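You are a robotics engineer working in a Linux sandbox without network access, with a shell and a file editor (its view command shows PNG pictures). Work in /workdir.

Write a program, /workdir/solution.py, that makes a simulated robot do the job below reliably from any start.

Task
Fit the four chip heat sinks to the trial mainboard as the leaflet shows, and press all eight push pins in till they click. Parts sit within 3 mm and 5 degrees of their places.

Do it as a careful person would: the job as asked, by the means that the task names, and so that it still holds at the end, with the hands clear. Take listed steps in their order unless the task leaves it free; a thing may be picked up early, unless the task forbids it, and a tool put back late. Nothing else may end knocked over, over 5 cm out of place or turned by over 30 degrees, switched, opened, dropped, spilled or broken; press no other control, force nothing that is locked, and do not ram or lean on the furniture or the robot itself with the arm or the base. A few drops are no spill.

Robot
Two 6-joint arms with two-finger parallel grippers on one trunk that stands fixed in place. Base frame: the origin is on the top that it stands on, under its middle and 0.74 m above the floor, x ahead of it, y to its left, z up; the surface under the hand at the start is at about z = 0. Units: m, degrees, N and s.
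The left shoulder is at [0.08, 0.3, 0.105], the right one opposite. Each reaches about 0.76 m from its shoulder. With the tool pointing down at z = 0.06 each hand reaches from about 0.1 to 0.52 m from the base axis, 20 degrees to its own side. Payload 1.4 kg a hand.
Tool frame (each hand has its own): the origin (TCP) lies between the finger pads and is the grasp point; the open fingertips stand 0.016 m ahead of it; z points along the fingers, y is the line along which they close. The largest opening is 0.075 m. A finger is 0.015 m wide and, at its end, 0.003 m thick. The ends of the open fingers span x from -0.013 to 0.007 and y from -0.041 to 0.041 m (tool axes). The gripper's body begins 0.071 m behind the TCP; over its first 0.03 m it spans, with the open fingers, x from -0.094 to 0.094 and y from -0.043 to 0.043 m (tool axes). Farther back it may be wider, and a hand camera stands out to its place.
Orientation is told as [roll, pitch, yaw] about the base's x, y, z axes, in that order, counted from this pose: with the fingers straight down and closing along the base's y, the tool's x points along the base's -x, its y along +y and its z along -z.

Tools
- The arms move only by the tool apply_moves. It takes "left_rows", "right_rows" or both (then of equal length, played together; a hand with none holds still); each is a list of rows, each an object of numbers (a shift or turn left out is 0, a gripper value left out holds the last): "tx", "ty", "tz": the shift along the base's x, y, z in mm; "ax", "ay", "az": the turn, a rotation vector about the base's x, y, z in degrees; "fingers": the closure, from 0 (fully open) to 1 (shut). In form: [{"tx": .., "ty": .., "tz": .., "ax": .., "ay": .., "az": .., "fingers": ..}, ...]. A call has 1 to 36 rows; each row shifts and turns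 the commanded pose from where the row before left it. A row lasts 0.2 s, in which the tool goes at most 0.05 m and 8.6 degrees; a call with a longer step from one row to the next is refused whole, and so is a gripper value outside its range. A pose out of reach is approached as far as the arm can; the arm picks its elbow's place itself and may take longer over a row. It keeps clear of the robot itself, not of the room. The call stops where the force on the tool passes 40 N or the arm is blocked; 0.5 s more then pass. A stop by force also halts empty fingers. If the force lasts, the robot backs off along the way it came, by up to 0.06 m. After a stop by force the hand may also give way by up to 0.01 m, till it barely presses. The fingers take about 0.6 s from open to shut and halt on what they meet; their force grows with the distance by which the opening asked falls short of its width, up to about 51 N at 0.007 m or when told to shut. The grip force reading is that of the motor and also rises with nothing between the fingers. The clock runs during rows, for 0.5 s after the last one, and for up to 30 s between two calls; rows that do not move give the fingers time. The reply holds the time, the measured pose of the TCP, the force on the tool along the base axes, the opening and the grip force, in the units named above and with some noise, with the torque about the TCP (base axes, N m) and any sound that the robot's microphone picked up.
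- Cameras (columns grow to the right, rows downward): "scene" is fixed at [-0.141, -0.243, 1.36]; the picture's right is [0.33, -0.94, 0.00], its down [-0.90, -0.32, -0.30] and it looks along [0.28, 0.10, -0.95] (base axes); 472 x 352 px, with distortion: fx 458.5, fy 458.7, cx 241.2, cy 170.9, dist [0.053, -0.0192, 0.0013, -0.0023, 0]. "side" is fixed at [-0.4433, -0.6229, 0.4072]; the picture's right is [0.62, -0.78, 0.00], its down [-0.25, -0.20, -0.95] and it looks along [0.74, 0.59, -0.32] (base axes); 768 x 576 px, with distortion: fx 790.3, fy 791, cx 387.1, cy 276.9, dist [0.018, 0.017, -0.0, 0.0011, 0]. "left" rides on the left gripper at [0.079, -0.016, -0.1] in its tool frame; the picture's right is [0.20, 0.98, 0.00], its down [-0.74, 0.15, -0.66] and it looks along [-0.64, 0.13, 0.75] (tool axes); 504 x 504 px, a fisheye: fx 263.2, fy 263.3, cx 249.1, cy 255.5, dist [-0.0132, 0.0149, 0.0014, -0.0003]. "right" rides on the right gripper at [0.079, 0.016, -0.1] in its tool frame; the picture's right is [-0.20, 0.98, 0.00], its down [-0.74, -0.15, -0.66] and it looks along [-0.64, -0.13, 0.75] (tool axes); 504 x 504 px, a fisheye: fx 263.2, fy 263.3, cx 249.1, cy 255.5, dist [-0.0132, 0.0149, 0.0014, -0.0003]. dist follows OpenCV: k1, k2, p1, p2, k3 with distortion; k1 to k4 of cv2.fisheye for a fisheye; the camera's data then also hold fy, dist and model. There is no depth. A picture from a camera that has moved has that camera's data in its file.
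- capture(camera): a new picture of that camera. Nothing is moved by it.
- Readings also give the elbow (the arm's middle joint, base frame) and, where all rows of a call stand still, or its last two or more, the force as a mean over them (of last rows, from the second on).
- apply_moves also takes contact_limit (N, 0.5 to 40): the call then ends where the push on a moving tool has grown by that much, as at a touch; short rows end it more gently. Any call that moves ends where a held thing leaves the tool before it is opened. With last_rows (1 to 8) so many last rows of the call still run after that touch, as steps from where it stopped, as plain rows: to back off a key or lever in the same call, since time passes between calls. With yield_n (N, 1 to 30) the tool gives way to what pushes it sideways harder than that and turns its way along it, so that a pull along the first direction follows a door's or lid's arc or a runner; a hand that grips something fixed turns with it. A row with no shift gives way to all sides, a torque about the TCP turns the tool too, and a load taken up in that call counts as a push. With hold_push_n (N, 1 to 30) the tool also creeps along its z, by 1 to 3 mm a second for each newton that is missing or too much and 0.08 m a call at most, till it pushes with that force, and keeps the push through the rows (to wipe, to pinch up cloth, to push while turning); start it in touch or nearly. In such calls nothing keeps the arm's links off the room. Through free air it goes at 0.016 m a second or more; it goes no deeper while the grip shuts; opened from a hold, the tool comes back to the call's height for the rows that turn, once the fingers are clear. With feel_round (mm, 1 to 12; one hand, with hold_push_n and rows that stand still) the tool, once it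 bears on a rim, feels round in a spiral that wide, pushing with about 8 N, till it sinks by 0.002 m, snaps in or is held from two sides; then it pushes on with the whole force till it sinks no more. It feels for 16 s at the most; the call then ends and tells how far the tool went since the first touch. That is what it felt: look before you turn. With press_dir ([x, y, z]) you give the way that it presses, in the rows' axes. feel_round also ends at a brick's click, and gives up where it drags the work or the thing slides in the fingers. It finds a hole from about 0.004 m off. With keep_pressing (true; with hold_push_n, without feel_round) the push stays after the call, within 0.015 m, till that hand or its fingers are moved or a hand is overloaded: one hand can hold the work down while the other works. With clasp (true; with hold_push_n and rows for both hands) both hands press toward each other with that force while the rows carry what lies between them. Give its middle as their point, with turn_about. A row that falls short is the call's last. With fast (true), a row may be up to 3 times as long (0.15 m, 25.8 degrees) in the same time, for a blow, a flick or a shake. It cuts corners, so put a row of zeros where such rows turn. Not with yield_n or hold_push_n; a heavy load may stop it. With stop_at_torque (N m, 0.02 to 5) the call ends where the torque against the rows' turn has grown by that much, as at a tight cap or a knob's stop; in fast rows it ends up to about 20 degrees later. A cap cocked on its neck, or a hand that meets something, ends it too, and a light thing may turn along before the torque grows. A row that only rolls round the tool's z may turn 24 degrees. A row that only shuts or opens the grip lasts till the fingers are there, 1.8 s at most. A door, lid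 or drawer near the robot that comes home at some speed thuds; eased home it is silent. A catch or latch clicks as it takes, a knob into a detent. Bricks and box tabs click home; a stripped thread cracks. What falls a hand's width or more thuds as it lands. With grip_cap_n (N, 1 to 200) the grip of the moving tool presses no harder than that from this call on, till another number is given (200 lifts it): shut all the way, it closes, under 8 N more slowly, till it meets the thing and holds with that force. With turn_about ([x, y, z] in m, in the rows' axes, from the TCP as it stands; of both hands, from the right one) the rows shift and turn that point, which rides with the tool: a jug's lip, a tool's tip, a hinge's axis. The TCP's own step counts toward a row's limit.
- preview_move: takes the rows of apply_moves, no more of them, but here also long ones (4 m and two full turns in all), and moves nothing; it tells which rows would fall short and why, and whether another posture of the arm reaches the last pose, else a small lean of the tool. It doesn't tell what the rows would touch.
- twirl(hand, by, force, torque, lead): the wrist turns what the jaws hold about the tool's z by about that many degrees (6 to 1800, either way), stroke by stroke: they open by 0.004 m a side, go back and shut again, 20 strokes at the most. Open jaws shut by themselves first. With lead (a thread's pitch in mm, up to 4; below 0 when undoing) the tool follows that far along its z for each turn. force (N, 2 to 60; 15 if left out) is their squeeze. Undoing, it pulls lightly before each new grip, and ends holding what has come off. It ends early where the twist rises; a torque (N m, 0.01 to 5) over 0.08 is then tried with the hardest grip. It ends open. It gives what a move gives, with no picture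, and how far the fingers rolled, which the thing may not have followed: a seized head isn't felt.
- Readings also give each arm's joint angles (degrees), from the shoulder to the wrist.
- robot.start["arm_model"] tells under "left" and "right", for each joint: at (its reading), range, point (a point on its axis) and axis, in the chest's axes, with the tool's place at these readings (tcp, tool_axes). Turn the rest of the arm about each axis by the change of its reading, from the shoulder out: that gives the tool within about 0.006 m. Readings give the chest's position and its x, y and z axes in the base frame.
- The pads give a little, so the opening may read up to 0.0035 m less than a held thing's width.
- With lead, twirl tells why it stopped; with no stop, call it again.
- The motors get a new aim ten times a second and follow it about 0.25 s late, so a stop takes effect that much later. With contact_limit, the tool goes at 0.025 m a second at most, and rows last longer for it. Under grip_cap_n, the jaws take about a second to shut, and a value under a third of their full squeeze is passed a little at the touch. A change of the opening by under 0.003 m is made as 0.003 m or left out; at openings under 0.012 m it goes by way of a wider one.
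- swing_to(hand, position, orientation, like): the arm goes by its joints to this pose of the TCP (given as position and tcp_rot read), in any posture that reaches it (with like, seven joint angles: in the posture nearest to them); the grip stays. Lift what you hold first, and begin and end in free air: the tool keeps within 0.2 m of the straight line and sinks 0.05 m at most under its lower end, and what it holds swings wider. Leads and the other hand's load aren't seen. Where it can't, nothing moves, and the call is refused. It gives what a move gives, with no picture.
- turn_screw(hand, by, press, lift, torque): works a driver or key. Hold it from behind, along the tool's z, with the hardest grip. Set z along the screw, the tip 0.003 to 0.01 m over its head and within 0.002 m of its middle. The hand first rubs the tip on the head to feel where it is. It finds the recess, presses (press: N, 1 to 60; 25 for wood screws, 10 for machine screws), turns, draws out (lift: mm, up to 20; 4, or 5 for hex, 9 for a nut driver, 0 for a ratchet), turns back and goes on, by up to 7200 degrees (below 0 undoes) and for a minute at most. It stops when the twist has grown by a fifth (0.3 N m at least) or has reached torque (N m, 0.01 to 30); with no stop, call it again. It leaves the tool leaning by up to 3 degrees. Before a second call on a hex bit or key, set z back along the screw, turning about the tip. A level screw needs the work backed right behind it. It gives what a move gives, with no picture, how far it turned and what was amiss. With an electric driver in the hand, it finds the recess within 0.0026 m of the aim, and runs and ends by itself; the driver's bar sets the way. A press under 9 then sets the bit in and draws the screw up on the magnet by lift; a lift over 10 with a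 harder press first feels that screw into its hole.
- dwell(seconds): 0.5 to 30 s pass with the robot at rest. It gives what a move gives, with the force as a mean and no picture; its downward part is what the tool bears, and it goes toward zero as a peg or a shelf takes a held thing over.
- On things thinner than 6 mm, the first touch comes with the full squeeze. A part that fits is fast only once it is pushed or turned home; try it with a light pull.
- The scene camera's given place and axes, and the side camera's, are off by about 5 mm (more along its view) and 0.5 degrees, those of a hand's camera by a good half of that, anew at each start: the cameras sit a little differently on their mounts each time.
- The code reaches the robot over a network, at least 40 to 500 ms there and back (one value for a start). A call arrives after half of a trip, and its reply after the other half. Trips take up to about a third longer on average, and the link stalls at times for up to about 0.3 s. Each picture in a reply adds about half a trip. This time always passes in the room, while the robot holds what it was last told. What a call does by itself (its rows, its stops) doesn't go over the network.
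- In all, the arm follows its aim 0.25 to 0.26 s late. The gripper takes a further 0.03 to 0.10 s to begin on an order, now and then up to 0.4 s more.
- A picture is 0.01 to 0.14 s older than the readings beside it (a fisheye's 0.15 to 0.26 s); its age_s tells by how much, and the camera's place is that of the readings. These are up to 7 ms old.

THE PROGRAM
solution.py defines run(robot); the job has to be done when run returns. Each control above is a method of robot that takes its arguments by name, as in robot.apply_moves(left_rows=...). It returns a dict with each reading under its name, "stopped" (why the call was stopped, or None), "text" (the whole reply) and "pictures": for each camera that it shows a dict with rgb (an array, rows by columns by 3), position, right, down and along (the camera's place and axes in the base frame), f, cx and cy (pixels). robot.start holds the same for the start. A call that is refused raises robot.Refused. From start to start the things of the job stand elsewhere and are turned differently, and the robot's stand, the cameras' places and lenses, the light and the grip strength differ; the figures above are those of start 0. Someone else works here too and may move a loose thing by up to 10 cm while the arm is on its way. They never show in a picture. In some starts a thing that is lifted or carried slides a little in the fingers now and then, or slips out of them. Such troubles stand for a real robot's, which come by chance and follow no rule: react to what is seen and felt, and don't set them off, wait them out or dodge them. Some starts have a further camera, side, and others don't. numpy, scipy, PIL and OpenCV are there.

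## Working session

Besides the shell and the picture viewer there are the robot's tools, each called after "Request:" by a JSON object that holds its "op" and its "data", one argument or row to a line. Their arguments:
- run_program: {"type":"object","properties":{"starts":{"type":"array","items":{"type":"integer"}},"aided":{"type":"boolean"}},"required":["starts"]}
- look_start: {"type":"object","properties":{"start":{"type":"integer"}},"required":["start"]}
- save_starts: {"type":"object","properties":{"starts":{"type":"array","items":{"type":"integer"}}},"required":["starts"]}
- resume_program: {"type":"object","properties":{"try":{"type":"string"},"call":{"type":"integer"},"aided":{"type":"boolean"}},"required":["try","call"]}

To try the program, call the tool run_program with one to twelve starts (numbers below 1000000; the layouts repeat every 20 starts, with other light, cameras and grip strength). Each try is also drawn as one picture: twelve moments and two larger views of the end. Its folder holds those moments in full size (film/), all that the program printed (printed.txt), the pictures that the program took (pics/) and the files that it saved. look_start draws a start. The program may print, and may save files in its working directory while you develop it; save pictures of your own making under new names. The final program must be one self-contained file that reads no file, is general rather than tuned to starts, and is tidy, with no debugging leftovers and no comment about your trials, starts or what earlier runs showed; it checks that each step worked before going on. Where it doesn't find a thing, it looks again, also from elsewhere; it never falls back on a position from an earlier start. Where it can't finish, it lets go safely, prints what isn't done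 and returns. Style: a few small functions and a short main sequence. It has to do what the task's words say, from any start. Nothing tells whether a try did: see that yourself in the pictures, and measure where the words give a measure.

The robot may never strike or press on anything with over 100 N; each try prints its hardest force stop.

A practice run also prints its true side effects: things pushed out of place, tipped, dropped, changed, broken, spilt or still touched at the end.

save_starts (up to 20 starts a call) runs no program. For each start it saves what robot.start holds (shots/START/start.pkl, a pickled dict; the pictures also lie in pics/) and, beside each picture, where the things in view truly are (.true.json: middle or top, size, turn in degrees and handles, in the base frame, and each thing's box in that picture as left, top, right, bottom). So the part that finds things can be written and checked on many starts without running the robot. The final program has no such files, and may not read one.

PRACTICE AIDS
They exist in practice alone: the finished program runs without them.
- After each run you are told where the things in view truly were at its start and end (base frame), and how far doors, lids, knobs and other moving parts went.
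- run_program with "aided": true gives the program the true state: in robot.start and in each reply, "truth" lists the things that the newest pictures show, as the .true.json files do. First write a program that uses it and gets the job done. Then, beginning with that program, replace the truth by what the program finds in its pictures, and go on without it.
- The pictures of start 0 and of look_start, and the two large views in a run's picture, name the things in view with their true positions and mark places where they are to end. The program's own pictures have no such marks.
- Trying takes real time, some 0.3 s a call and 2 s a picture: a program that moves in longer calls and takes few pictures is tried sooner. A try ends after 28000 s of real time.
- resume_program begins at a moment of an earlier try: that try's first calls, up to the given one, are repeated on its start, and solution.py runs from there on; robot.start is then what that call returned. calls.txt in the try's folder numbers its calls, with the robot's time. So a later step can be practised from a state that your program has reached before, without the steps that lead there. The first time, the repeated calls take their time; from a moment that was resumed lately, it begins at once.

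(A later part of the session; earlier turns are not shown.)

```bash
cd /workdir && cat src/f_calibrate.py src/g_find.py src/j_main.py
```

```text
# ---------------------------------------------------------------- calibration

ERROR_SPREAD = np.r_[np.radians([0.5, 0.7, 1, 3, 3, 3, 1e-3, 0.02, 0.05, 0.07, 0.15, 1e-3]),
                     [2.5 * MM] * 3, [0.3 * DEG] * 3, [6 * MM, 6 * MM, 4 * MM], [0.4 * DEG, 0.8 * DEG, 1e-4]]


def find_board(view):
    """The board's rough pose: a green oblong of its size, with the yellow connector on its near side."""
    rgb, distance = from_above(view, BOARD_TOP)
    labels, count = ndimage.label(~opened(~is_green(rgb) | (distance > 2), 6 * MM))
    for label in range(1, count + 1):
        cells = np.argwhere(labels == label)
        middle, size, angle = cv2.minAreaRect(cells.astype(np.float32))
        if np.abs(np.sort(size) * CELL - BOARD_SIZE).max() < 0.025:
            yaw = (angle + 90 * (size[0] > size[1])) * DEG
            places = [flat(*(CORNER + CELL * np.array(middle)), yaw + flip) for flip in (0, np.pi)]
            connector = grid(np.arange(-85, -69), np.arange(25, 75), [0]) * MM
            return max(places, key=lambda m: (at(rgb, carry(m, connector)) @ [1, 0, -1]).mean())
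    return None


def sighting(view, seen, covariance, noise):
    return view, seen, inv(np.linalg.cholesky(4 * covariance + np.diag(np.repeat(noise, 3) ** 2)))


def adjust(bench, mounts):
    """Finds the arms' errors and the board's pose that best explain all sightings of board and fingers."""
    def misses(x):
        bench.board, rows = flat(*x[48:]), [(x[48:50] - bench.rough_board[:2, 3]) / (5 * MM)]
        for arm, errors in zip(bench.arms, x[:48].reshape(2, -1)):
            arm.errors = errors
            rows.append(errors / ERROR_SPREAD)
            pairs = [(inv(arm.mount), s) for s in mounts if s[0].arm is arm]
            pairs += [(inv(camera_of(s[0])) @ bench.board, s) for s in bench.sightings if s[0].arm is arm]
            rows += [weight @ between(np.eye(4), expected @ inv(seen)) for expected, (_, seen, weight) in pairs]
        return np.concatenate(rows)

    x = np.r_[bench.arms[0].errors, bench.arms[1].errors, bench.board[:2, 3], between(np.eye(4), bench.board)[5]]
    for _ in range(3):
        r, j = linearise(misses, x)
        weighted = j.T / (1 + (r / 3) ** 2)
        x = x - np.linalg.solve(weighted @ j + np.eye(len(x)), weighted @ r)
    return misses(x)


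def camera_of(view):
    arm = view.arm
    return arm.chain(view.motors - view.slack + arm.bend(view.motors))[0] @ arm.mount


def board_views(bench, arm, count):
    """Looks at the board from postures that differ as much as they can."""
    corners = carry(bench.board, grid([-0.06, 0, 0.06], [-0.09, 0, 0.09], [CHIP_TOP]))
    q, distance = bench.viewpoints(arm, corners)
    q = q[np.argsort(-(distance ** -1.0).sum(1))[:10 * count]]
    chosen = [q[0]]
    while len(chosen) < count:
        chosen.append(q[norm((q[:, None] - chosen) * [2, 2, 2, 1, 1, 0.7]).min(1).argmax()])
    views = []
    for k, posture in enumerate(in_turn(arm.q, chosen)):
        arm.grip((0.075, 0.015)[k % 2])
        bench.travel(arm, posture)
        views.append(arm.look())
    bench.park(arm)
    return views


def calibrate(bench):
    """Learns from views of the fingers and the board where the hands and the board truly are."""
    mounts, views, bench.sightings = [], [], []
    for arm in bench.arms:
        own = board_views(bench, arm, 10)
        for view in own:
            view.place = arm.mount
        seen, share, covariance = fit_camera(own, finger_edges, np.eye(4), (2.5 * MM, 0.3 * DEG), (14, 8, 4, 2, 2))
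        LOG("fingers", share)
        mounts.append(sighting(own[0], seen, covariance, (0.15 * MM, 0.05 * DEG)))
        adjust(bench, mounts)
        for view in own:
            hide_fingers(view)
        for view in own + own:
            if not any(view is s[0] for s in bench.sightings):
                view.place = camera_of(view)
                seen, share, covariance = fit_camera([view], board_edges, bench.board, (10 * MM, 3 * DEG), (30, 20, 10, 5, 3, 2))
                if share > 0.5:
                    bench.sightings.append(sighting(view, seen, covariance, (0.3 * MM, 0.07 * DEG)))
                    r = adjust(bench, mounts)
        if sum(s[0].arm is arm for s in bench.sightings) < 5:
            raise Trouble(f"the {arm.hand} camera does not see the board well")
        LOG("rms", r.std(), len(bench.sightings))
        views += own
    for view in views:
        view.place = camera_of(view)
    return views


def survey(bench, arm, wanted):
    """Looks at as much of the wanted ground as the arm can see from near by."""
    q, distance = bench.viewpoints(arm, wanted)
    worth, chosen = np.clip(0.25 / distance, 0.6, 1) ** 2 * (distance < 0.36), []
    best = np.zeros(len(wanted))
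    while True:
        gain = np.maximum(worth - best, 0).sum(1)
        if gain.max() < (3 if chosen else 0.1):
            break
        chosen.append(q[gain.argmax()])
        best = np.maximum(best, worth[gain.argmax()])
    views = []
    arm.grip(0.015)
    for posture in in_turn(arm.q, chosen):
        bench.travel(arm, posture)
        views.append(hide_fingers(arm.look()))
    bench.park(arm)
    return views


# ---------------------------------------------------------------- finding the parts

def likeness(kind, rgb, shown):
    """How much each cell looks like the middle of a sink of that kind, or like a pin's head."""
    r, g, b = np.moveaxis(rgb, -1, 0)
    if kind == "pin":
        white = np.log(np.minimum(r, b) + 20)
        return (blurred(white, 1.25) - blurred(white, 3.5)) * (depth_in(shown) > 4 * CELL)
    light = np.median(b[shown])
    mask = shown & {"black": np.maximum(r, b) < 0.4 * light, "gold": r > 1.6 * b, "blue": b > 1.65 * g,
                    "silver": (np.ptp([r, g, b], axis=0) < 0.2 * b) & (b > 0.3 * light)}[kind]
    return blurred(mask, 6) - blurred(mask, 18)


def spots(bench, views, kinds):
    """For each kind, the places on the table or board that are worth a closer look, the best first."""
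    floor = blurred(np.minimum(paint(carry(bench.board, board_parts())), BOARD_TOP), 3)
    sums, weights, half = dict.fromkeys(kinds, 0), 1e-9, np.s_[::2, ::2]
    for view in views:
        rgb, distance = (chart[half] for chart in from_above(view, floor + 6 * MM))
        weight = np.maximum(0, 0.42 - distance) ** 3
        sums = {kind: sums[kind] + weight * likeness(kind, rgb, distance < 1) for kind in kinds}
        weights = weights + weight
    ground, found = GROUND[half] + floor[half][..., None] * Z, {}
    for kind in kinds:
        chart = (sums[kind] / weights * (bench.relief[half] < 0.094)).astype(np.float32)
        peaks = (chart > 0.06) & (chart == cv2.dilate(chart, np.ones((7, 7))))
        found[kind] = ground[peaks][np.argsort(-chart[peaks])]
    return found


def nearest(views, point, count=4):
    views = [view for view in views if view.shows(view.project(point + grid(*[[-0.012, 0.012]] * 2, [0]))).all()]
    return sorted(views, key=lambda view: norm(view.place[:3, 3] - point))[:count]


def contrast(thing, views, places):
    """How well the part's marks stand out in the views, for each of the places."""
    scores = []
    for group in thing.marks():
        steps = []
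        for view in views:
            on, off = (view.project(carry(places, points)) for points in group)
            a, b = view.sample(on), view.sample(off)
            steps.append(np.tanh(3 * (a - b) @ TINTS[thing.kind] / ((a + b).mean(-1) / 2 + 20)) * (view.shows(on) & view.shows(off)))
        scores.append(np.maximum(np.mean(steps, (0, 2)), 0))
    return np.sqrt(scores[0] * scores[1])


def refine(thing, views, spread, reaches=(4, 3, 2, 2)):
    """Fits the part to the views, starting from its place; gives the share of its edges that were found."""
    start = thing.place
    x, share, _ = fit(views, thing.edges, lambda x: nudged(start, x), spread, reaches)
    thing.place = nudged(start, x)
    return share


def search(thing, views, places, play):
    """Puts the part at the best of the places, after trying more of them round the better ones."""
    for size in (0.5, 0.2):
        best = places[np.argsort(-contrast(thing, views, places))[:20]]
        places = np.vstack([best, nudged(best.repeat(30, 0), RANDOM.normal(0, size * play, (30 * len(best), 6)))])
    scores = contrast(thing, views, places)
    thing.place = places[scores.argmax()]
    return scores.max()


def examine(kind, views, spot):
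    """The best fit of a part of that kind near the spot; its merit tells how sure that is."""
    thing, views = Pin() if kind == "pin" else Sink(kind), nearest(views, spot)
    thing.merit = 0
    if views and search(thing, views, thing.guesses(spot), thing.play) > 0.8 * thing.sure:
        refine(thing, views, thing.play)
        place, merits = thing.place, []
        for view in views[:3]:
            merits.append(refine(thing, [view], thing.play / 4, (3, 2)) * contrast(thing, [view], thing.place[None])[0])
            thing.place = place
        thing.merit = np.mean(sorted(merits)[-2:])
    return thing


def find_things(bench, views):
    """Adds what the views show of the parts that are still missing."""
    for kind, places in spots(bench, views, bench.missing()).items():
        found = [examine(kind, views, spot) for spot in places[:90 if kind == "pin" else 25]]
        for thing in sorted((thing for thing in found if thing.merit > thing.sure), key=lambda thing: -thing.merit):
            borne = thing.place[2, 3] < at(bench.relief, carry(thing.place, all_over(thing.parts))).max() + 9 * MM
            apart = all(norm((thing.place - other.place)[:2, 3]) > 7 * MM for other in bench.things)
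            if borne and apart and kind in bench.missing():
                bench.things.append(thing)
                LOG("found", kind, thing.merit, thing.place[:3, 3] / MM, thing.place[:3, 2])
    bench.draw_relief()


def look_for_parts(bench, near=None, views=()):
    """Searches the whole table, or the ground near a point, for the parts that are missing."""
    ground = grid(np.arange(0.04, 0.6, 0.03), np.arange(-0.66, 0.67, 0.03), [0])
    ground = ground[(at(bench.relief, ground) < 0.09) & (near is None or norm((ground - near)[:, :2]) < 0.14)]
    views = list(views)
    for arm in bench.arms:
        wanted = ground[(ground[:, 1] * arm.side > -0.02) & (norm((ground - arm.pivots[0])[:, :2]) > 0.09)]
        views += survey(bench, arm, wanted) if len(wanted) else []
    for view in views:
        bench.note_ground(view)
    bench.draw_relief()
    if views:
        find_things(bench, views)


def look_round(bench):
    """Finds the board, learns the arms' errors from it, and finds the parts."""
    for turned in (0.3, 1):
        for arm in bench.arms:
            bench.park(arm, turned)
        view = bench.overview()
    bench.board = bench.rough_board = find_board(view)
    if bench.board is None:
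        raise Trouble("the board is not in sight")
    bench.draw_relief()
    views = calibrate(bench)
    for view in views:
        bench.note_ground(view)
    bench.draw_relief()
    look_for_parts(bench, None, views)


def find_again(bench):
    """Looks for what has been moved or dropped: first where it was last known, then everywhere."""
    for near in ([] if bench.last_place is None else [bench.last_place]) + [None]:
        if bench.missing():
            LOG("search", bench.missing(), near)
            look_for_parts(bench, near)




# ---------------------------------------------------------------- the job

def clear_board(bench):
    """Lays the pins that lie on the board or its carrier onto the table."""
    while any(map(bench.loose, SINKS)):
        pins = [pin for pin in bench.loose("pin")
                if (np.abs(carry(inv(bench.board) @ pin.place, all_over(pin.parts))[:, :2]) < CARRIER_SIZE / 2).all(1).any()]
        way = best_of(bench, [way for pin in pins for way in Planner(bench, pin).ways()])
        if way.mark < POOR:
            return
        pick(bench, way)
        set_down(bench, way.arm, ways_onward(bench, bench.board @ shift(0.04 * Z) @ DOWN))


def do_job(bench):
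    """Does whatever of the job is still open."""
    if bench.things:
        find_again(bench)
    else:
        look_round(bench)
        find_again(bench)
    clear_board(bench)
    for kind in SINKS:
        fit_sink(bench, kind)
    while open_holes(bench):
        fit_pin(bench)


def stand_back(bench):
    """Lifts the hands, lays down what they hold and parks them."""
    for arm in bench.arms:
        if arm.load:
            bench.last_place = arm.tool[:3, 3]
        arm.rise(0.085)
    for arm in sorted(bench.arms, key=Arm.holds):
        if arm.holds():
            arm.grip(0)
            set_down(bench, arm)
            bench.last_place = bench.things.pop().place[:3, 3]
        arm.load = None
        bench.park(arm)


def attempt(step, bench):
    """Tells whether the step went through."""
    try:
        step(bench)
        return True
    except (Trouble, bench.robot.Refused) as trouble:
        print("Trouble:", trouble)
        LOG("TROUBLE", trouble)
        return False


def still_to_fit(bench):
    fitted = [thing.kind for thing in bench.things if thing.fitted]
    left = [f"the {kind} sink" for kind in SINKS if kind not in fitted]
    return ", ".join(left + [f"{8 - fitted.count('pin')} of the pins"] * (fitted.count("pin") < 8))


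def run(robot):
    bench, states = Bench(robot), []
    while still_to_fit(bench) and states.count(still_to_fit(bench)) < 5:
        attempt(do_job, bench)
        states.append(still_to_fit(bench))
        if not any(attempt(stand_back, bench) for _ in range(3)):
            break
    print(f"Not fitted: {still_to_fit(bench)}" if still_to_fit(bench) else "All four sinks are seated and all eight pins have clicked.")
```

```bash
cd /workdir && cat src/h_handle.py src/i_pins.py
```

```text
# ---------------------------------------------------------------- planning grasps

NO, POOR, FAIR, GOOD = -99.0, -3.0, 2.0, 2.7  # marks for the room and reach that a move has
Way = namedtuple("Way", "mark thing arm grasp above")


def approach(arm, poses, body, charts, lift):
    """Postures at least that far above the tool poses, and marks for the room on the way straight down."""
    q, marks = arm.solve(poses), np.full(len(poses), NO)
    can = arm.margin(q) > DEG
    if can.any():
        room, margin = headroom(arm, q[can], body, charts), arm.margin(q[can])
        cramp = np.maximum(0, 0.055 - own_room(arm, carry(poses[can], body), arm.chain(q[can])[2]))
        strain = 3 * np.maximum(0, 50 * DEG - q[can, 2]) + 40 * cramp
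        lifts = np.maximum(np.clip(0.016 - room[-1], 0.03, 0.12), np.broadcast_to(lift, len(poses))[can])
        q[can] = arm.solve(shift(np.outer(lifts, Z)) @ poses[can], q[can])
        free = (room[0] > -5 * MM) & (headroom(arm, q[can], body, charts)[-1] > 0.01)
        marks[can] = np.where(free, [1, 1, 0.7, 0.4] @ np.clip(1.5 + room / MM, 0, 1) + np.minimum(0, room[0] / MM + 1.5)
                              + 6 * np.minimum(margin, arm.margin(q[can])).clip(0, 0.1) - strain, NO)
    return q, marks


def lift_for(thing, places, charts):
    """How far the part has to rise from each place to be clear of all round it."""
    points = carry(places, all_over(thing.parts))
    return (at(charts[WIDTHS[-1]], points) - points[..., 2]).max(-1) + 0.014


def best_of(bench, ways):
    """The best of the ways that the robot allows."""
    for way in sorted(ways, key=lambda way: -way.mark):
        if way.mark < POOR:
            break
        bench.park(bench.other(way.arm))
        if way.arm.may_reach(way.above, way.thing.rest(way.thing.place) @ way.thing.grasps()[0][way.grasp]):
            return way
        LOG("  barred", way.grasp, way.mark)
    return Way(NO, *[None] * 4)


class Planner:
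    """Weighs ways to take one part."""

    def __init__(self, bench, thing):
        self.thing, self.failed, self.charts = thing, bench.failed, {arm: bench.heights(arm, thing) for arm in bench.arms}

    def holds(self, arm, place):
        """For each of the part's grasps at that place, the posture above it and a mark."""
        grasps, gaps, marks = self.thing.grasps()
        above, charts = np.zeros((len(grasps), 6)), self.charts[arm]
        for gap in np.unique(gaps) if norm(place[:3, 3] - arm.pivots[0]) < 0.7 else []:
            same = gaps == gap
            above[same], room = approach(arm, place @ grasps[same], arm.body(gap), charts, lift_for(self.thing, place, charts))
            marks[same] += room - NO
        for failed in self.failed:
            marks -= 1.5 * (norm(between(place @ grasps, failed) / np.repeat([20 * MM, 25 * DEG], 3)) < 1)
        return above, marks + NO

    def ways(self, onward=None, place=None):
        """The better ways to take the part; onward marks, for each arm and grasp, how the job can go on from it."""
        ways = []
        for arm in self.charts:
            above, first = self.holds(arm, self.thing.rest(self.thing.place if place is None else place))
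            second = onward[arm] if onward else first
            marks = 0.9 * np.minimum(first, second) + 0.1 * np.maximum(first, second)
            ways += [Way(marks[k], self.thing, arm, k, above[k]) for k in np.argsort(-marks)[:60]]
        return ways


def places_for(bench, arm, thing, places, gap):
    """For each of the places of a held part, the posture above it and a mark."""
    charts = bench.heights(arm)
    return approach(arm, places @ inv(thing.held), arm.body(gap), charts, lift_for(thing, places, charts))


def free_spots(bench, thing):
    """Places on the bare table with room for the part, those that both arms reach easily first."""
    room = bench.free_room()
    spots = grid(np.arange(0.1, 0.45, 0.035), np.arange(-0.42, 0.43, 0.035), [0])
    spots = spots[at(room, spots) > norm(np.vstack(thing.parts)[:, :2]).max() + 0.025 * (1 + (thing.kind == "pin")) - 0.012]
    near, far = np.sort([norm(spots - arm.pivots[0]) for arm in bench.arms], 0)
    return spots[np.argsort(np.maximum(far, 0.38) - 0.3 * at(room, spots).clip(0, 0.08) + (near < 0.22))]


# ---------------------------------------------------------------- handling

RELEASE = 9 * MM
NUDGES = np.c_[[0, 1.3, -1.3, 0, 0, 2.4, -2.4], [0, 0, 0, 1.2, -1.2, 0, 0], [0] * 7] * MM  # round a hole that was missed


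def spot_again(thing, view):
    """Fits a part near where it is thought to be, and tells whether it is there."""
    expected, play, fits = thing.place, thing.play * [1, 1, 0.2, 0.3, 0.3, 1], []
    search(thing, [view], nudged(expected, RANDOM.normal(0, play * [1, 1, 1, 1, 1, 0.5], (1500, 6))), play)
    for thing.place in (thing.place, expected):
        share = refine(thing, [view], thing.play * [1, 1, 0.3, 0.2, 0.2, 1], (5, 3, 2, 2))
        fits.append((share, contrast(thing, [view], thing.place[None])[0], thing.place))
    share, score, thing.place = max(fits, key=lambda found: found[0] * (0.3 + found[1]))
    LOG("  spot", share, score, between(expected, thing.place) / np.repeat([MM, DEG], 3))
    return share > 0.45 and share * score > 0.4 * thing.sure


def board_in(bench, view):
    """The correction of the board's pose for the arm in the posture in which it took the view."""
    load = view.arm.load
    for part in bench.bodies() + (list(carry(view.arm.tool @ load.held, load.parts)) if load else []):
        view.hide(part)
    seen, share, _ = fit_camera([view], board_edges, bench.board, (3 * MM, 0.5 * DEG), (10, 5, 3, 2))
    LOG("  board", share, between(bench.board, view.place @ seen) / np.repeat([MM, DEG], 3))
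    return view.place @ seen @ inv(bench.board) if share > 0.3 else np.eye(4)


def come_down(arm, goal, clear):
    """Lines the tool up that far above the pose, and lowers it gently; tells how far it stays above."""
    over = shift(clear * Z) @ goal
    arm.glide(over)
    ok = arm.settle(over)
    arm.glide(shift(-1.3 * MM * Z) @ goal, 3 * MM, contact_limit=25)
    LOG("  down", ok)
    LOG("  down", arm.off(goal) / MM, arm.reply[arm.hand + "_force"])
    return arm.off(goal)[2]


def aim_at(bench, arm, place, clear):
    """Holds the part that far over a place on the board and looks; gives the tool's pose for that place."""
    goal = place @ inv(arm.load.held)
    arm.glide(shift(clear * Z) @ goal)
    return board_in(bench, hide_fingers(arm.look())) @ goal


def measure(arm, edges, guesses, spread, doubt):
    """Finds how the part sits in the fingers, from several guesses; doubt holds against far changes."""
    view, tool, before, fits = hide_fingers(arm.look()), arm.tool, arm.load.held, []
    for guess in guesses:
        x, share, _ = fit([view], edges, lambda x: tool @ nudged(guess, x), spread, (7, 5, 3, 2, 2))
        change = norm(between(before, nudged(guess, x)) / spread)
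        fits.append((share - doubt * min(change, 4), share, nudged(guess, x)))
    _, share, held = max(fits, key=lambda found: found[0])
    LOG("  in hand", share, between(before, held) / np.repeat([MM, DEG], 3))
    if share < 0.45:
        raise Trouble(f"the {arm.load.kind} part is not seen well in the fingers")
    arm.load.held = held


def go_up(arm, above):
    """Lifts the tool straight up to the height of that posture."""
    arm.rise(arm.chain(above)[0][2, 3])


def check_hold(arm):
    if not arm.holds():
        raise Trouble(f"the {arm.hand} hand does not hold the {arm.load.kind} part")


def carry_to(bench, arm, posture):
    bench.travel(arm, posture)
    check_hold(arm)


def pick(bench, way):
    thing, arm = way.thing, way.arm
    grasp, gap, _ = (column[way.grasp] for column in thing.grasps())
    LOG("pick", thing.kind, arm.hand, way.grasp, way.mark, thing.place[:3, 3] / MM)
    bench.park(bench.other(arm))
    arm.grip(gap)
    bench.travel(arm, way.above)
    bench.things.remove(thing)
    bench.last_place = thing.place[:3, 3]
    if not spot_again(thing, hide_fingers(arm.look())):
        raise Trouble(f"the {thing.kind} part is no longer where it was")
    place = thing.rest(thing.place)
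    bench.failed.append(place @ grasp)
    if come_down(arm, place @ grasp, 8 * MM) > 3.5 * MM:
        raise Trouble(f"the fingers do not get down round the {thing.kind} part")
    arm.grip(0)
    arm.load, thing.held = thing, inv(arm.tool) @ place
    thing.held[1, 3] = 0
    go_up(arm, way.above)
    LOG("  held", arm.gap, thing.held[:3, 3] / MM)
    check_hold(arm)
    bench.failed.pop()


def let_go(bench, arm, above, opening=RELEASE):
    arm.follow([arm.q], rest=1)
    thing, arm.load = arm.load, None
    thing.place = arm.tool @ thing.held
    bench.things.append(thing)
    arm.grip(arm.gap + opening)
    go_up(arm, above)


def set_down(bench, arm, onward=None):
    """Lays the held part on the table, at a free place from which it can be taken well."""
    thing = arm.load
    planner, spots = Planner(bench, thing), free_spots(bench, thing)[:60]
    sunk = min(0, carry(thing.lying() @ inv(thing.held), arm.body(arm.gap + RELEASE))[:, 2].min())
    places = (shift(spots - sunk * Z)[:, None] @ spin(np.outer(np.arange(0, 360, 30) * DEG, Z))).reshape(-1, 4, 4) @ thing.lying()
    above, marks = places_for(bench, arm, thing, places, arm.gap + RELEASE)
    order = np.argsort(np.arange(len(places)) // 12 * 0.1 + RANDOM.random(len(places)) - marks.clip(max=GOOD))[:20]
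    best, hope = (NO / 2, -1), min(GOOD, max(m.max() for m in onward.values())) if onward else GOOD
    for k in order[marks[order] > NO / 2]:
        best = max(best, (min(marks[k], max(*(way.mark for way in planner.ways(onward, places[k])), -10 - 10 * abs(places[k, 1, 3]))), k))
        if best[0] >= hope:
            break
    k = best[1]
    if k < 0:
        raise Trouble(f"there is no place to lay the {thing.kind} part down")
    LOG("set down", best[0], places[k, :3, 3] / MM)
    carry_to(bench, arm, above[k])
    if come_down(arm, places[k] @ inv(thing.held), 6 * MM) > 6 * MM:
        bench.relief[grown(paint(carry(places[k], thing.parts)) > 0, 0.01)] = 0.03
        raise Trouble(f"something is in the way of the {thing.kind} part")
    let_go(bench, arm, above[k])


def fetch(bench, things, onward):
    """Takes up one of the parts in a grasp that suits the next step, laying it elsewhere first if need be."""
    hope = min(FAIR, max(marks.max() for marks in onward.values()))
    for relays in range(3):
        planners = [Planner(bench, thing) for thing in things]
        way = best_of(bench, [way for planner in planners for way in planner.ways(onward)])
        if way.mark > hope - 0.4 or relays == 2:
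            break
        relay = best_of(bench, [way for planner in planners for way in planner.ways()])
        if relay.mark < max(POOR, way.mark + 0.4):
            break
        pick(bench, relay)
        set_down(bench, relay.arm, onward)
    if way.mark < POOR:
        raise Trouble(f"the {things[0].kind} part cannot be taken where it lies")
    pick(bench, way)
    return way.arm


# ---------------------------------------------------------------- sinks

def measure_sink(arm):
    guesses = nudged(arm.load.held, grid([-3 * MM, 0, 3 * MM], [0], [-3 * MM, 0, 3 * MM], [0], [-7 * DEG, 0, 7 * DEG], [0]))
    measure(arm, arm.load.edges, guesses, np.r_[1.5 * MM, 0.3 * MM, 1.2 * MM, 0.5 * DEG, 1.2 * DEG, 0.5 * DEG], 0.025)


def check_seat(bench, arm, sink, seat):
    """Looks whether the sink lies flat between its guides."""
    view = hide_fingers(arm.look())
    shown, sink.place = view.open.copy(), seat
    correction = board_in(bench, view)
    view.open, sink.place = shown, correction @ seat
    share = refine(sink, [view], np.repeat([2 * MM, 3 * DEG], 3), (5, 4, 3, 2, 2))
    sink.place = inv(correction) @ sink.place
    miss = between(seat, sink.place)
    LOG("  seated", share, miss / np.repeat([MM, DEG], 3))
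    if share > 0.45 and norm(miss[:3]) < 2.7 * MM and norm(miss[3:]) < 5.5 * DEG:
        sink.place, sink.fitted = seat, True


def seat_sink(bench, arm, seats):
    """Lowers the held sink between its guides."""
    sink = arm.load
    above, marks = places_for(bench, arm, sink, seats, arm.gap + RELEASE)
    seat, above = seats[marks.argmax()], above[marks.argmax()]
    LOG("seat", marks)
    if marks.max() < POOR:
        raise Trouble(f"the {arm.hand} arm cannot reach the {sink.kind} sink's seat")
    carry_to(bench, arm, above)
    for nudge in NUDGES[[0, 0, 1, 2, 3, 4]]:
        measure_sink(arm)
        point = sink.held[:3, 3]
        goal = shift(nudge) @ aim_at(bench, arm, seat, 11 * MM)
        ok = arm.settle(shift(8 * MM * Z) @ goal, point)
        LOG("  lined", ok, arm.off(goal, point) / MM)
        arm.settle(goal, point, tries=1)
        arm.press(goal, point, 6)
        height = arm.off(goal, point)[2]
        LOG("  lowered", arm.off(goal, point) / MM, arm.reply[arm.hand + "_force"])
        if height < 1.5 * MM:
            let_go(bench, arm, above)
            return check_seat(bench, arm, sink, seat)
        go_up(arm, above)
        check_hold(arm)
    raise Trouble(f"the {sink.kind} sink does not go down between its guides")


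def fit_sink(bench, kind):
    """Brings a sink onto its chip, unless it is there already."""
    for _ in range(4):
        for sink in bench.loose(kind):
            seats, planner = bench.board @ sink.seat @ spin(np.outer([0, np.pi], Z)), Planner(bench, sink)
            onward = {arm: np.max([planner.holds(arm, seat)[1] for seat in seats], 0) for arm in bench.arms}
            seat_sink(bench, fetch(bench, [sink], onward), seats)
    if kind in bench.missing() or bench.loose(kind):
        raise Trouble(f"the {kind} sink is not on its chip")


# ---------------------------------------------------------------- pins

STATION = np.radians([68, -16, 132, 20, 95, -93])  # where a hand shows its pin to the other one
SLANT = 30 * DEG  # between pin and fingers, for the hand to have room beside a sink
SUNK = 11.5 * MM  # how far a fitted pin's point lies under the top of the ear
BARB = 5 * MM  # how far above its place a pin stands until it clicks
DRIFT = np.array([-0.5, 0, -2.5]) * MM  # how far the head creeps in the fingers as the pin swings


def slant(pin):
    """The angle between the held pin and the fingers, toward the camera's side."""
    return np.arctan2(pin.held[0, 2], pin.held[2, 2])


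def peg(arm, angle, back=0.0):
    """Where the corner of the other hand's finger stands across the pin's way, at that angle round the pin's head."""
    point = arm.load.held[:3, 3] + 0.02 * np.array([np.sin(angle), 0, np.cos(angle)]) + arm.side * (back - 7 * MM) * Y
    return arm.tool @ frame(point, [-X, -arm.side * Z, -arm.side * Y])


def swing_pin(bench, arm, goal=SLANT):
    """Holds the pin lightly by its head while the other hand pushes it round; both hands give way as it does."""
    helper, pin = bench.other(arm), arm.load
    start, corner, yielded = slant(pin), shift([FINGER_FACE, arm.side * 0.03, TIP]), np.zeros(3)
    pin.held = shift(pin.held[:3, 3] + DRIFT * (start - goal)) @ spin(goal * Y)
    carry_to(bench, arm, STATION)
    helper.grip(0.06)
    bench.travel(helper, helper.solve(peg(arm, start + 35 * DEG, 0.08) @ inv(corner)))
    helper.glide(peg(arm, start + 35 * DEG) @ inv(corner))
    arm.grip(0, 2)
    for angle in np.r_[np.linspace(start, goal, 6), [goal] * 4]:
        helper.follow([helper.solve(shift(yielded) @ peg(arm, angle) @ inv(corner), helper.q)], contact_limit=30)
        arm.read(helper.reply)
        x, _, z = (inv(arm.tool @ pin.held) @ helper.tool @ corner)[:3, 3]
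        if x < 1.5 * MM:
            break
        yielded += 0.5 * (peg(arm, angle) - helper.tool @ corner)[:3, 3]
    LOG("  swing", start / DEG, x / MM, z / MM, yielded / MM)
    helper.glide(peg(arm, goal + 35 * DEG) @ inv(corner))
    arm.grip(0)
    helper.glide(peg(arm, goal + 35 * DEG, 0.08) @ inv(corner))
    bench.park(helper)


def over_bare_table(bench, arm):
    """Postures in which the camera sees the held part against the bare table, the best first."""
    q = bench.postures(arm)
    tools = arm.chain(q)[0]
    eyes = (tools @ arm.mount)[:, None, :3, 3]
    rays = carry(tools @ arm.load.held, all_over(arm.load.parts)) - eyes
    room = at(bench.free_room(), eyes - rays * eyes[..., 2:] / np.minimum(rays[..., 2:], -MM)).min(1)
    return q[np.argsort(0.003 * norm(q - arm.q) - room.clip(0, 0.025))]


def measure_pin(bench, arm):
    pin = arm.load
    carry_to(bench, arm, over_bare_table(bench, arm)[0])
    guesses = shift(pin.held[:3, 3]) @ spin(np.outer(np.radians([-15, 0, 15, 30, 50, 80]), Y))
    measure(arm, pin.held_edges, guesses, np.r_[1.5 * MM, 0.2 * MM, 1.5 * MM, 0.5 * DEG, 15 * DEG, 0.5 * DEG], 0.02)
    LOG("  pin", 0, slant(pin) / DEG, pin.held[:3, 3] / MM)


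def open_holes(bench):
    """The poses of the pins that are still to be fitted, those beside the tallest sinks first."""
    sinks = sorted((thing for thing in bench.things if thing.fitted and thing.kind != "pin"), key=lambda sink: -sink.body[2])
    holes = [sink.place @ shift(hole + (EAR[2] + POINT - SUNK) * Z) @ DOWN for sink in sinks for hole in sink.holes]
    return [hole for hole in holes if all(norm((hole - thing.place)[:3, 3]) > 5 * MM for thing in bench.things if thing.fitted)]


def way_in(bench, arm, pin, hole):
    """The mark, the pin's pose and the posture above it, for the best heading of the hand at a hole."""
    places = hole @ spin(np.outer(np.arange(0, 360, 7.5) * DEG, Z))
    above, marks = places_for(bench, arm, pin, places, 10.5 * MM)
    k = (marks + 0.1 * (np.roll(marks, 1) + np.roll(marks, -1)).clip(0)).argmax()
    return marks[k], places[k], above[k]


def ways_onward(bench, hole):
    """For each arm and grasp of a lying pin, a mark for swinging it and bringing it to the hole."""
    pin = Pin()
    pin.held, held = shift([-MM, 0, 8.5 * MM]) @ spin(SLANT * Y), inv(pin.grasps()[0])
    swings = (np.abs(np.arctan2(held[:, 0, 2], held[:, 2, 2]) - 78 * DEG) < 25 * DEG) & (held[:, 2, 3] < 12 * MM)
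    return {arm: np.where(swings, way_in(bench, arm, pin, hole)[0], NO) for arm in bench.arms}


def press_pin(arm, goal, point):
    """Feels for the hole, and presses the harder the deeper the pin is in; tells whether it found the hole."""
    clicks = arm.clicks
    ok = arm.settle(shift((SUNK + 2.5 * MM) * Z) @ goal, point)
    LOG("  lined", ok, arm.off(goal, point) / MM)
    arm.settle(shift((SUNK - 3 * MM) * Z) @ goal, point, tries=1)
    for force, highest in zip([2, 7, 11, 15, 19, 23], np.array([10, 7.5, 7, 7, 7, 7]) * MM):
        arm.press(shift(BARB * Z) @ goal, point, force)
        off = arm.off(goal, point)
        LOG("  press", off / MM, arm.reply[arm.hand + "_force"], arm.clicks - clicks, between(goal, arm.tool)[3:] / DEG)
        if arm.clicks > clicks or norm(off[:2]) > 4 * MM:
            break
        if off[2] > highest:
            return False
    return True


def insert_pin(bench, arm, holes):
    """Presses the held pin into the first of the holes that the hand has room for; tells whether it clicked."""
    pin = arm.load
    mark, place, above = max((way_in(bench, arm, pin, hole) for hole in holes), key=lambda way: min(way[0], 1.4))
    LOG("insert", mark, (inv(bench.board) @ place)[:2, 3] / MM, above / DEG)
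    if mark < -0.5:
        raise Trouble("the hand has no room at a hole with the pin held like this")
    carry_to(bench, arm, above)
    point, clicks = carry(pin.held, [POINT * Z])[0], arm.clicks
    goal = aim_at(bench, arm, place, SUNK + 5 * MM)
    for nudge in NUDGES:
        found = press_pin(arm, shift(place[:3, :3] @ nudge) @ goal, point)
        if arm.clicks > clicks:
            let_go(bench, arm, above, 4.5 * MM)
            pin.place, pin.fitted = place, True
            return True
        arm.rise(goal[2, 3] + SUNK + 3 * MM)
        check_hold(arm)
        if found:
            break
    go_up(arm, above)
    return False


def fit_pin(bench):
    """Takes a lying pin, turns it along the fingers and presses it into a hole."""
    holes = open_holes(bench)
    if not bench.loose("pin"):
        raise Trouble("no more pins are in sight")
    arm = fetch(bench, bench.loose("pin"), ways_onward(bench, holes[0]))
    for _ in range(4):
        if slant(arm.load) > SLANT + 12 * DEG:
            swing_pin(bench, arm)
        measure_pin(bench, arm)
        if slant(arm.load) < SLANT + 12 * DEG and insert_pin(bench, arm, holes):
            return
    raise Trouble("the pin does not go in")
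```

```bash
cd /workdir && cat dev/whole.py dev/sol_whole.py dev/cl.sh dev/cl.py build.sh dev/sub.py; ls; ls runs | tail -12; ls shots | head -30; df -h . | tail -1
```

```text
import sys; sys.path+=['/workdir/dev','/workdir']
from exp import *
import gzip, copy, traceback
def save(b,n):
    c=copy.copy(b); c.robot=None; c.sightings=[]; c.arms=[copy.copy(a) for a in b.arms]
    for a in c.arms: a.robot=None
    pickle.dump(c,gzip.open(f'ck_{n}.gz','wb',1))
def restore(f):
    b=pickle.load(gzip.open(f,'rb')); b.__dict__.setdefault('failed',[])
    for a in b.arms: a.__dict__.setdefault('casts',[])
    return b
def go(robot,run=None,call=0):
    robot=Tap(robot); robot.n=call
    b=restore(f'/workdir/runs/{run}/ck_{call}.gz') if run else Bench(robot)
    b.robot=robot
    for a in b.arms: a.robot=robot; a.__dict__.setdefault('aim_known',True)
    record(b,robot)
    def once(r): lib.Bench=Bench; return b
    lib.Bench=once
    for name in ('clear_board','fit_sink','fit_pin','stand_back'):
        def wrap(f=getattr(lib,name),name=name):
            def g(*a):
                save(b,robot.n); LOG('==',name,*a[1:],'call',robot.n,'cpu',round(time.process_time())); return f(*a)
            return g
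        setattr(lib,name,wrap())
    lib.print=lambda *a,**k: print(*a,**k) if 'file' in k else out.append(' '.join(map(str,a)))
    out=[]
    try: lib.run(robot)
    except Exception: LOG(traceback.format_exc()); out.append(traceback.format_exc()[-150:])
    print(len(out)-1,'troubles;',out[-1])
def cks(r): return sorted(glob.glob(f'/workdir/runs/{r}/ck_*.gz'),key=lambda s:int(s.split('_')[-1][:-3]))
def first_views(r):
    """The bench after the first look round, its overviews, and its hand views (calibration + first survey)."""
    from t1 import pic
    b=restore(cks(r)[0]); vs=[]; arms={a.hand:a for a in b.arms}
    for v in views_of('/workdir/runs/'+r):
        by=v.r['by']; a=arms[v.r['hand']]
        if 'board_views' in by:
            e=a.errors; a.errors=0*e; q=v.r['q']-a.bend(v.r['q']); a.errors=e
            v.place=a.chain(q+a.bend(q))[0]@a.mount
        elif by[0]!='survey' or v.r['things']: break
        v.arm.mount=a.mount; vs.append(hide_fingers(v))
    return b,[View(pic(f),[]) for f in sorted(glob.glob(f'/workdir/runs/{r}/pics/*_scene.png'))[1:3]],vs
import sys; sys.path.insert(0,'/workdir/dev')
import whole
def run(robot): whole.go(robot)
#!/bin/bash
# compact logs: cl.sh RUNNUMBER starts...
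r=$1; shift
for s in "$@"; do echo "=== $s"; python /workdir/dev/cl.py ${r}_start$s | cut -c1-${W:-230} | awk '!/^\[(stand_back|clear_board|fit_pin)[^]]*\]$/ && NF' | uniq | head -${N:-45}; done
"""compact log: python dev/cl.py run [from call] [to call]"""
import sys,re
a=int(sys.argv[2]) if len(sys.argv)>2 else 0; z=int(sys.argv[3]) if len(sys.argv)>3 else 1e9
on=a==0; out=''
num=lambda l:[float(x) for x in re.findall(r'-?\d+\.?\d*(?:e-?\d+)?',l)]
last=''
for l in open(f'/workdir/runs/{sys.argv[1]}/log.txt'):
    w=l.split()
    if not w: continue
    n=num(l); k=w[0]
    if k=='==':
        c=int(w[w.index('call')+1]); on=a<=c<z
        if on and (w[1]!='fit_sink'): out+=f'\n[{w[1]} {c}]'
        continue
    if not on or k in('board','fingers') or (k=='down' and w[1] in('True','False')): 
        if on and k=='board' and n[0]<0.45: out+=f' board!{n[0]:.2f}'
        continue
    if k=='found': out+=f' F{w[1]}:{n[0]:.2f}' 
    elif k=='pick': out+=f'\n pick {w[1]} {w[2][0]} #{n[0]:.0f} m{n[1]:.1f} @{n[2]:.0f},{n[3]:.0f},{n[4]:.0f}'
    elif k=='spot': out+=f' s{n[0]:.2f}/{n[1]:.2f}'+(f' moved{n[2]:.0f},{n[3]:.0f}' if max(map(abs,n[2:4]))>3 else '')
    elif k=='down': out+=f' d{n[0]:.1f},{n[1]:.1f},{n[2]:.1f}' if max(map(abs,n[:3]))>1.5 else ''
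    elif k=='held': out+=f' h{n[0]*1000:.0f}:{n[1]:.1f},{n[3]:.1f}'
    elif k=='set': out+=f' SET m{n[0]:.1f} @{n[1]:.0f},{n[2]:.0f}'
    elif k=='seat': out+=f' seat m{max(n):.1f}'
    elif k=='in': out+=f' ih{n[0]:.2f}'+(f'({n[1]:.1f},{n[3]:.1f},{n[5]:.0f}°)' if 'sw' not in out[-7:] else '')
    elif k=='lined': out+=' |' if w[1]=='True' or max(map(abs,n[:2]))<0.8 else f' |({n[0]:.1f},{n[1]:.1f})'
    elif k=='lowered': out+=f'L{n[2]:.1f}'
    elif k=='seated': out+=f' ok{n[0]:.2f}({n[1]:.1f},{n[2]:.1f},{n[3]:.1f},{max(map(abs,n[4:])):.0f}°)'
    elif k=='swing': out+=f' sw{n[0]:.0f}'
    elif k=='pin': out+=f' P{n[1]:.0f}°({n[2]:.1f},{n[4]:.1f})'
    elif k=='insert': out+=f'\n  ins m{n[0]:.1f} @{n[1]:.0f},{n[2]:.0f} e{n[5]:.0f}'
    elif k=='press': out+=f'{" " if last=="press" else ""}{n[2]:.1f}'+(f'/{n[5]:.0f}N' if n[5]>11 else '')+(f'~{(n[3]**2+n[4]**2)**.5:.0f}' if (n[3]**2+n[4]**2)**.5>4 else '')+('*' if n[6] else '')
    elif k=='barred': out+='b'
    elif k=='rms': out+=f' rms{n[0]:.2f}/{n[1]:.0f}'
    elif k=='touch': out+=f' t{n[0]:.1f}'
    else: out+='\n'+' '.join(w)[:130]
    last=k
print(out)
#!/bin/bash
cd /workdir && cat src/[a-y]_*.py > dev/lib.py
def sub(f,*pairs):
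    f='/workdir/src/'+f if '/' not in f else f
    s=open(f).read()
    for a,b in pairs:
        assert a in s,(f,a)
        s=s.replace(a,b)
    open(f,'w').write(s)
def span(f,a,b,new):
    f='/workdir/src/'+f if '/' not in f else f
    s=open(f).read(); i=s.index(a); j=s.index(b,i+1) if b else len(s)
    open(f,'w').write(s[:i]+new+s[j:])
build.sh
dev
log.txt
mont.py
o.png
pics
runs
shots
solution.py
src
start0
tmp
043_start25
044_start25
045_start25
046_start25
047_start43
047_start44
047_start45
047_start46
048_start46
049_start46
050_start46
051_start46
0
1
10
11
12
13
14
15
16
17
18
19
2
3
4
5
6
7
8
9
/dev/vda        252G  4.2G   77G   6% /
```

```bash
cd /workdir && ls runs/047_start43 runs/047_start43/pics | head -30; cat dev/exp.py dev/tap.py dev/t1.py | head -120
```

```text
runs/047_start43:
calls.txt
ck_128.gz
ck_165.gz
ck_39.gz
ck_50.gz
ck_90.gz
film
film.png
log.txt
pics
printed.txt
rec.pkl
solution.py
tap.txt

runs/047_start43/pics:
000_left.json
000_left.png
000_right.json
000_right.png
000_scene.json
000_scene.png
000_side.json
000_side.png
004_scene.json
004_scene.png
008_scene.json
008_scene.png
011_left.json
import sys; sys.path+=['/workdir/dev','/workdir']
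from lib import *; from tap import *
def fresh(b):
    for a in b.arms: a.load=getattr(a,'load',None)
    for t in b.things:
        if t.kind!='pin': t.__dict__.update(Sink(t.kind,t.place).__dict__|{k:v for k,v in t.__dict__.items() if k in ('done',)})
    return b
def resume(robot,f):
    robot=Tap(robot); d=load(f); b=fresh(d['bench']); b.robot=robot
    for a in b.arms: a.robot=robot
    return robot,b,d
def tr(robot,name,near):
    c=[x for x in robot.last if name in x['name']]
    if not c: return None
    x=min(c,key=lambda x:norm(np.array(x['centre'])-near)); return x['centre'],x['yaw'],x['tilt']
import copy, glob, json, lib
REC=[]
def record(b,robot):
    """Notes what was known at each look, so that the views can be made again offline."""
    look=Arm.look
    def noted(arm):
        v=look(arm); f=sys._getframe(1)
        names=[]
        while f and len(names)<3: names.append(f.f_code.co_name); f=f.f_back
        thing=sys._getframe(1).f_locals.get('thing')
        r=dict(n=robot.n,by=names,lens={k:x for k,x in v.lens.items() if k!='rgb'},place=v.place,gap=v.gap,hand=arm.hand,mount=arm.mount,tool=arm.tool,q=arm.q,
               load=copy.copy(arm.load),thing=copy.copy(thing),things=[copy.copy(t) for t in b.things],board=b.board,truth=robot.__dict__.get('last'))
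        pickle.dump(r,open('rec.pkl','ab')); return v
    Arm.look=noted
class FakeArm: pass
def views_of(run,by=None):
    casts={'left':[],'right':[]}; rs=[]; f=open(run+'/rec.pkl','rb')
    try:
        while True: rs.append(pickle.load(f))
    except EOFError: pass
    fs=sorted(glob.glob(run+'/pics/*_left.png')+glob.glob(run+'/pics/*_right.png'),key=lambda s:int(s.split('/')[-1].split('_')[0]))[-len(rs):]
    for r,name in zip(rs,fs):
        if by and not set(by.split())&set(r['by']): continue
        assert r['hand'] in name
        v=View(dict(r['lens'],rgb=cv2.imread(name)[...,::-1].copy()),casts[r['hand']],r['place']); v.gap=r['gap']; v.arm=a=FakeArm(); v.r=r; v.name=name
        a.mount,a.tool,a.hand,a.load,a.gap=r['mount'],r['tool'],r['hand'],r['load'],r['gap']
        yield v
def true_alpha(robot,a):
    c=tr(robot,'pin',a.tool[:3,3]); al=np.radians(np.arange(-10,100,0.5)); e=abs(np.arccos(-(a.tool@spin(np.outer(al,Y)))[:,2,2])/DEG-c[2])
    return [round(x/DEG) for k,x in enumerate(al[1:-1],1) if e[k]<min(e[k-1],e[k+1])]
def words(r): return [l for l in r['text'].split('\n') if l and not any(l.startswith(a) for a in ('left_','right_','chest','clock')) and 'joints allow' not in l]
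import pickle, time, numpy as np
np.set_printoptions(precision=2,suppress=True,linewidth=170)
class Tap:
    """Wraps the robot; keeps the truth and counts calls."""
    def __init__(s,robot):
        s.robot=robot; s.start=robot.start; s.Refused=robot.Refused; s.n=0; s.truth=[]; s.log=open('tap.txt','w'); s.t0=time.time()
        s.note(robot.start)
    def note(s,r):
        t=r.get('truth')
        if t is not None:
            s.last=t['things'] if isinstance(t,dict) else t; s.truth.append((s.n,s.last))
    def __getattr__(s,name):
        def call(**k):
            r=getattr(s.robot,name)(**k); s.n+=1; s.note(r)
            extra=[l for l in r.get('text','').split('\n') if l and not any(l.startswith(a) for a in ('left_','right_','chest','clock')) and 'joints allow' not in l]
            h='left' if 'left_rows' in k else 'right'
            print(s.n,name,{a:(len(b) if a.endswith('rows') and isinstance(b,list) else b) for a,b in k.items()},r.get('stopped'),r.get(h+'_position'),r.get(h+'_force'),r.get(h+'_finger_gap'),r.get(h+'_grasp_force'),extra if name!='capture' else '',file=s.log,flush=True)
            return r
        return call
def dump(name,bench,**more):
    for k in more.values():
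        if isinstance(k,list):
            for v in k:
                if hasattr(v,'open'): v.open=np.packbits(v.open,axis=1)
    keep=[bench.robot]+[a.robot for a in bench.arms]
    bench.robot=None
    for a in bench.arms: a.robot=None
    vs=[v for k in more.values() if isinstance(k,list) for v in k if hasattr(v,'rgb')]; rg=[v.rgb for v in vs]
    for v in vs: v.rgb=None
    for v,_,_ in bench.sightings: v.rgb=v.rgb
    pickle.dump(dict(bench=bench,**more),open(name,'wb'))
    for v,r in zip(vs,rg): v.rgb=r; v.open=np.unpackbits(v.open,axis=1,count=r.shape[1])
    bench.robot=keep[0]
    for a in bench.arms: a.robot=keep[0]
def load(name):
    import cv2
    d=pickle.load(open(name,'rb'))
    for k in d.values():
        if isinstance(k,list):
            for v in k:
                if hasattr(v,'rgb'): v.rgb=cv2.GaussianBlur(v.lens['rgb'].astype(np.float32),(0,0),0.6); v.open=np.unpackbits(v.open,axis=1,count=v.rgb.shape[1])
    return d
import sys; sys.path+=['/workdir/dev','/workdir']
from lib import *; from tap import *; from mont import mont; import json,glob
def pic(f):
    p=json.load(open(f[:-4]+'.json')); p['rgb']=cv2.imread(f)[...,::-1].copy(); return p
class R: pass
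def showmap(b,arm=None):
    h=b.relief if arm is None else b.heights(arm)[WIDTHS[0]]
    im=cv2.applyColorMap((np.sqrt(np.clip(h/0.3,0,1))*255).astype(np.uint8),cv2.COLORMAP_JET)
    return im[::-1,::-1].copy()
def overlay(t,v,size=70,zoom=4,place=None):
    place=t.place if place is None else place
    c=v.project(carry(place,[0.011*Z]))[0].round()
    im=cv2.resize(cv2.getRectSubPix(v.lens['rgb'],(size+1,size+1),tuple(map(float,c)))[...,::-1],None,fx=zoom,fy=zoom,interpolation=cv2.INTER_CUBIC)
    for p in v.project(carry(place,t.edges(v,place)[:,:3])): cv2.circle(im,tuple(((p-c+size/2+0.5)*zoom-0.5).round().astype(int).tolist()),1,(0,0,255),-1)
    return im
```

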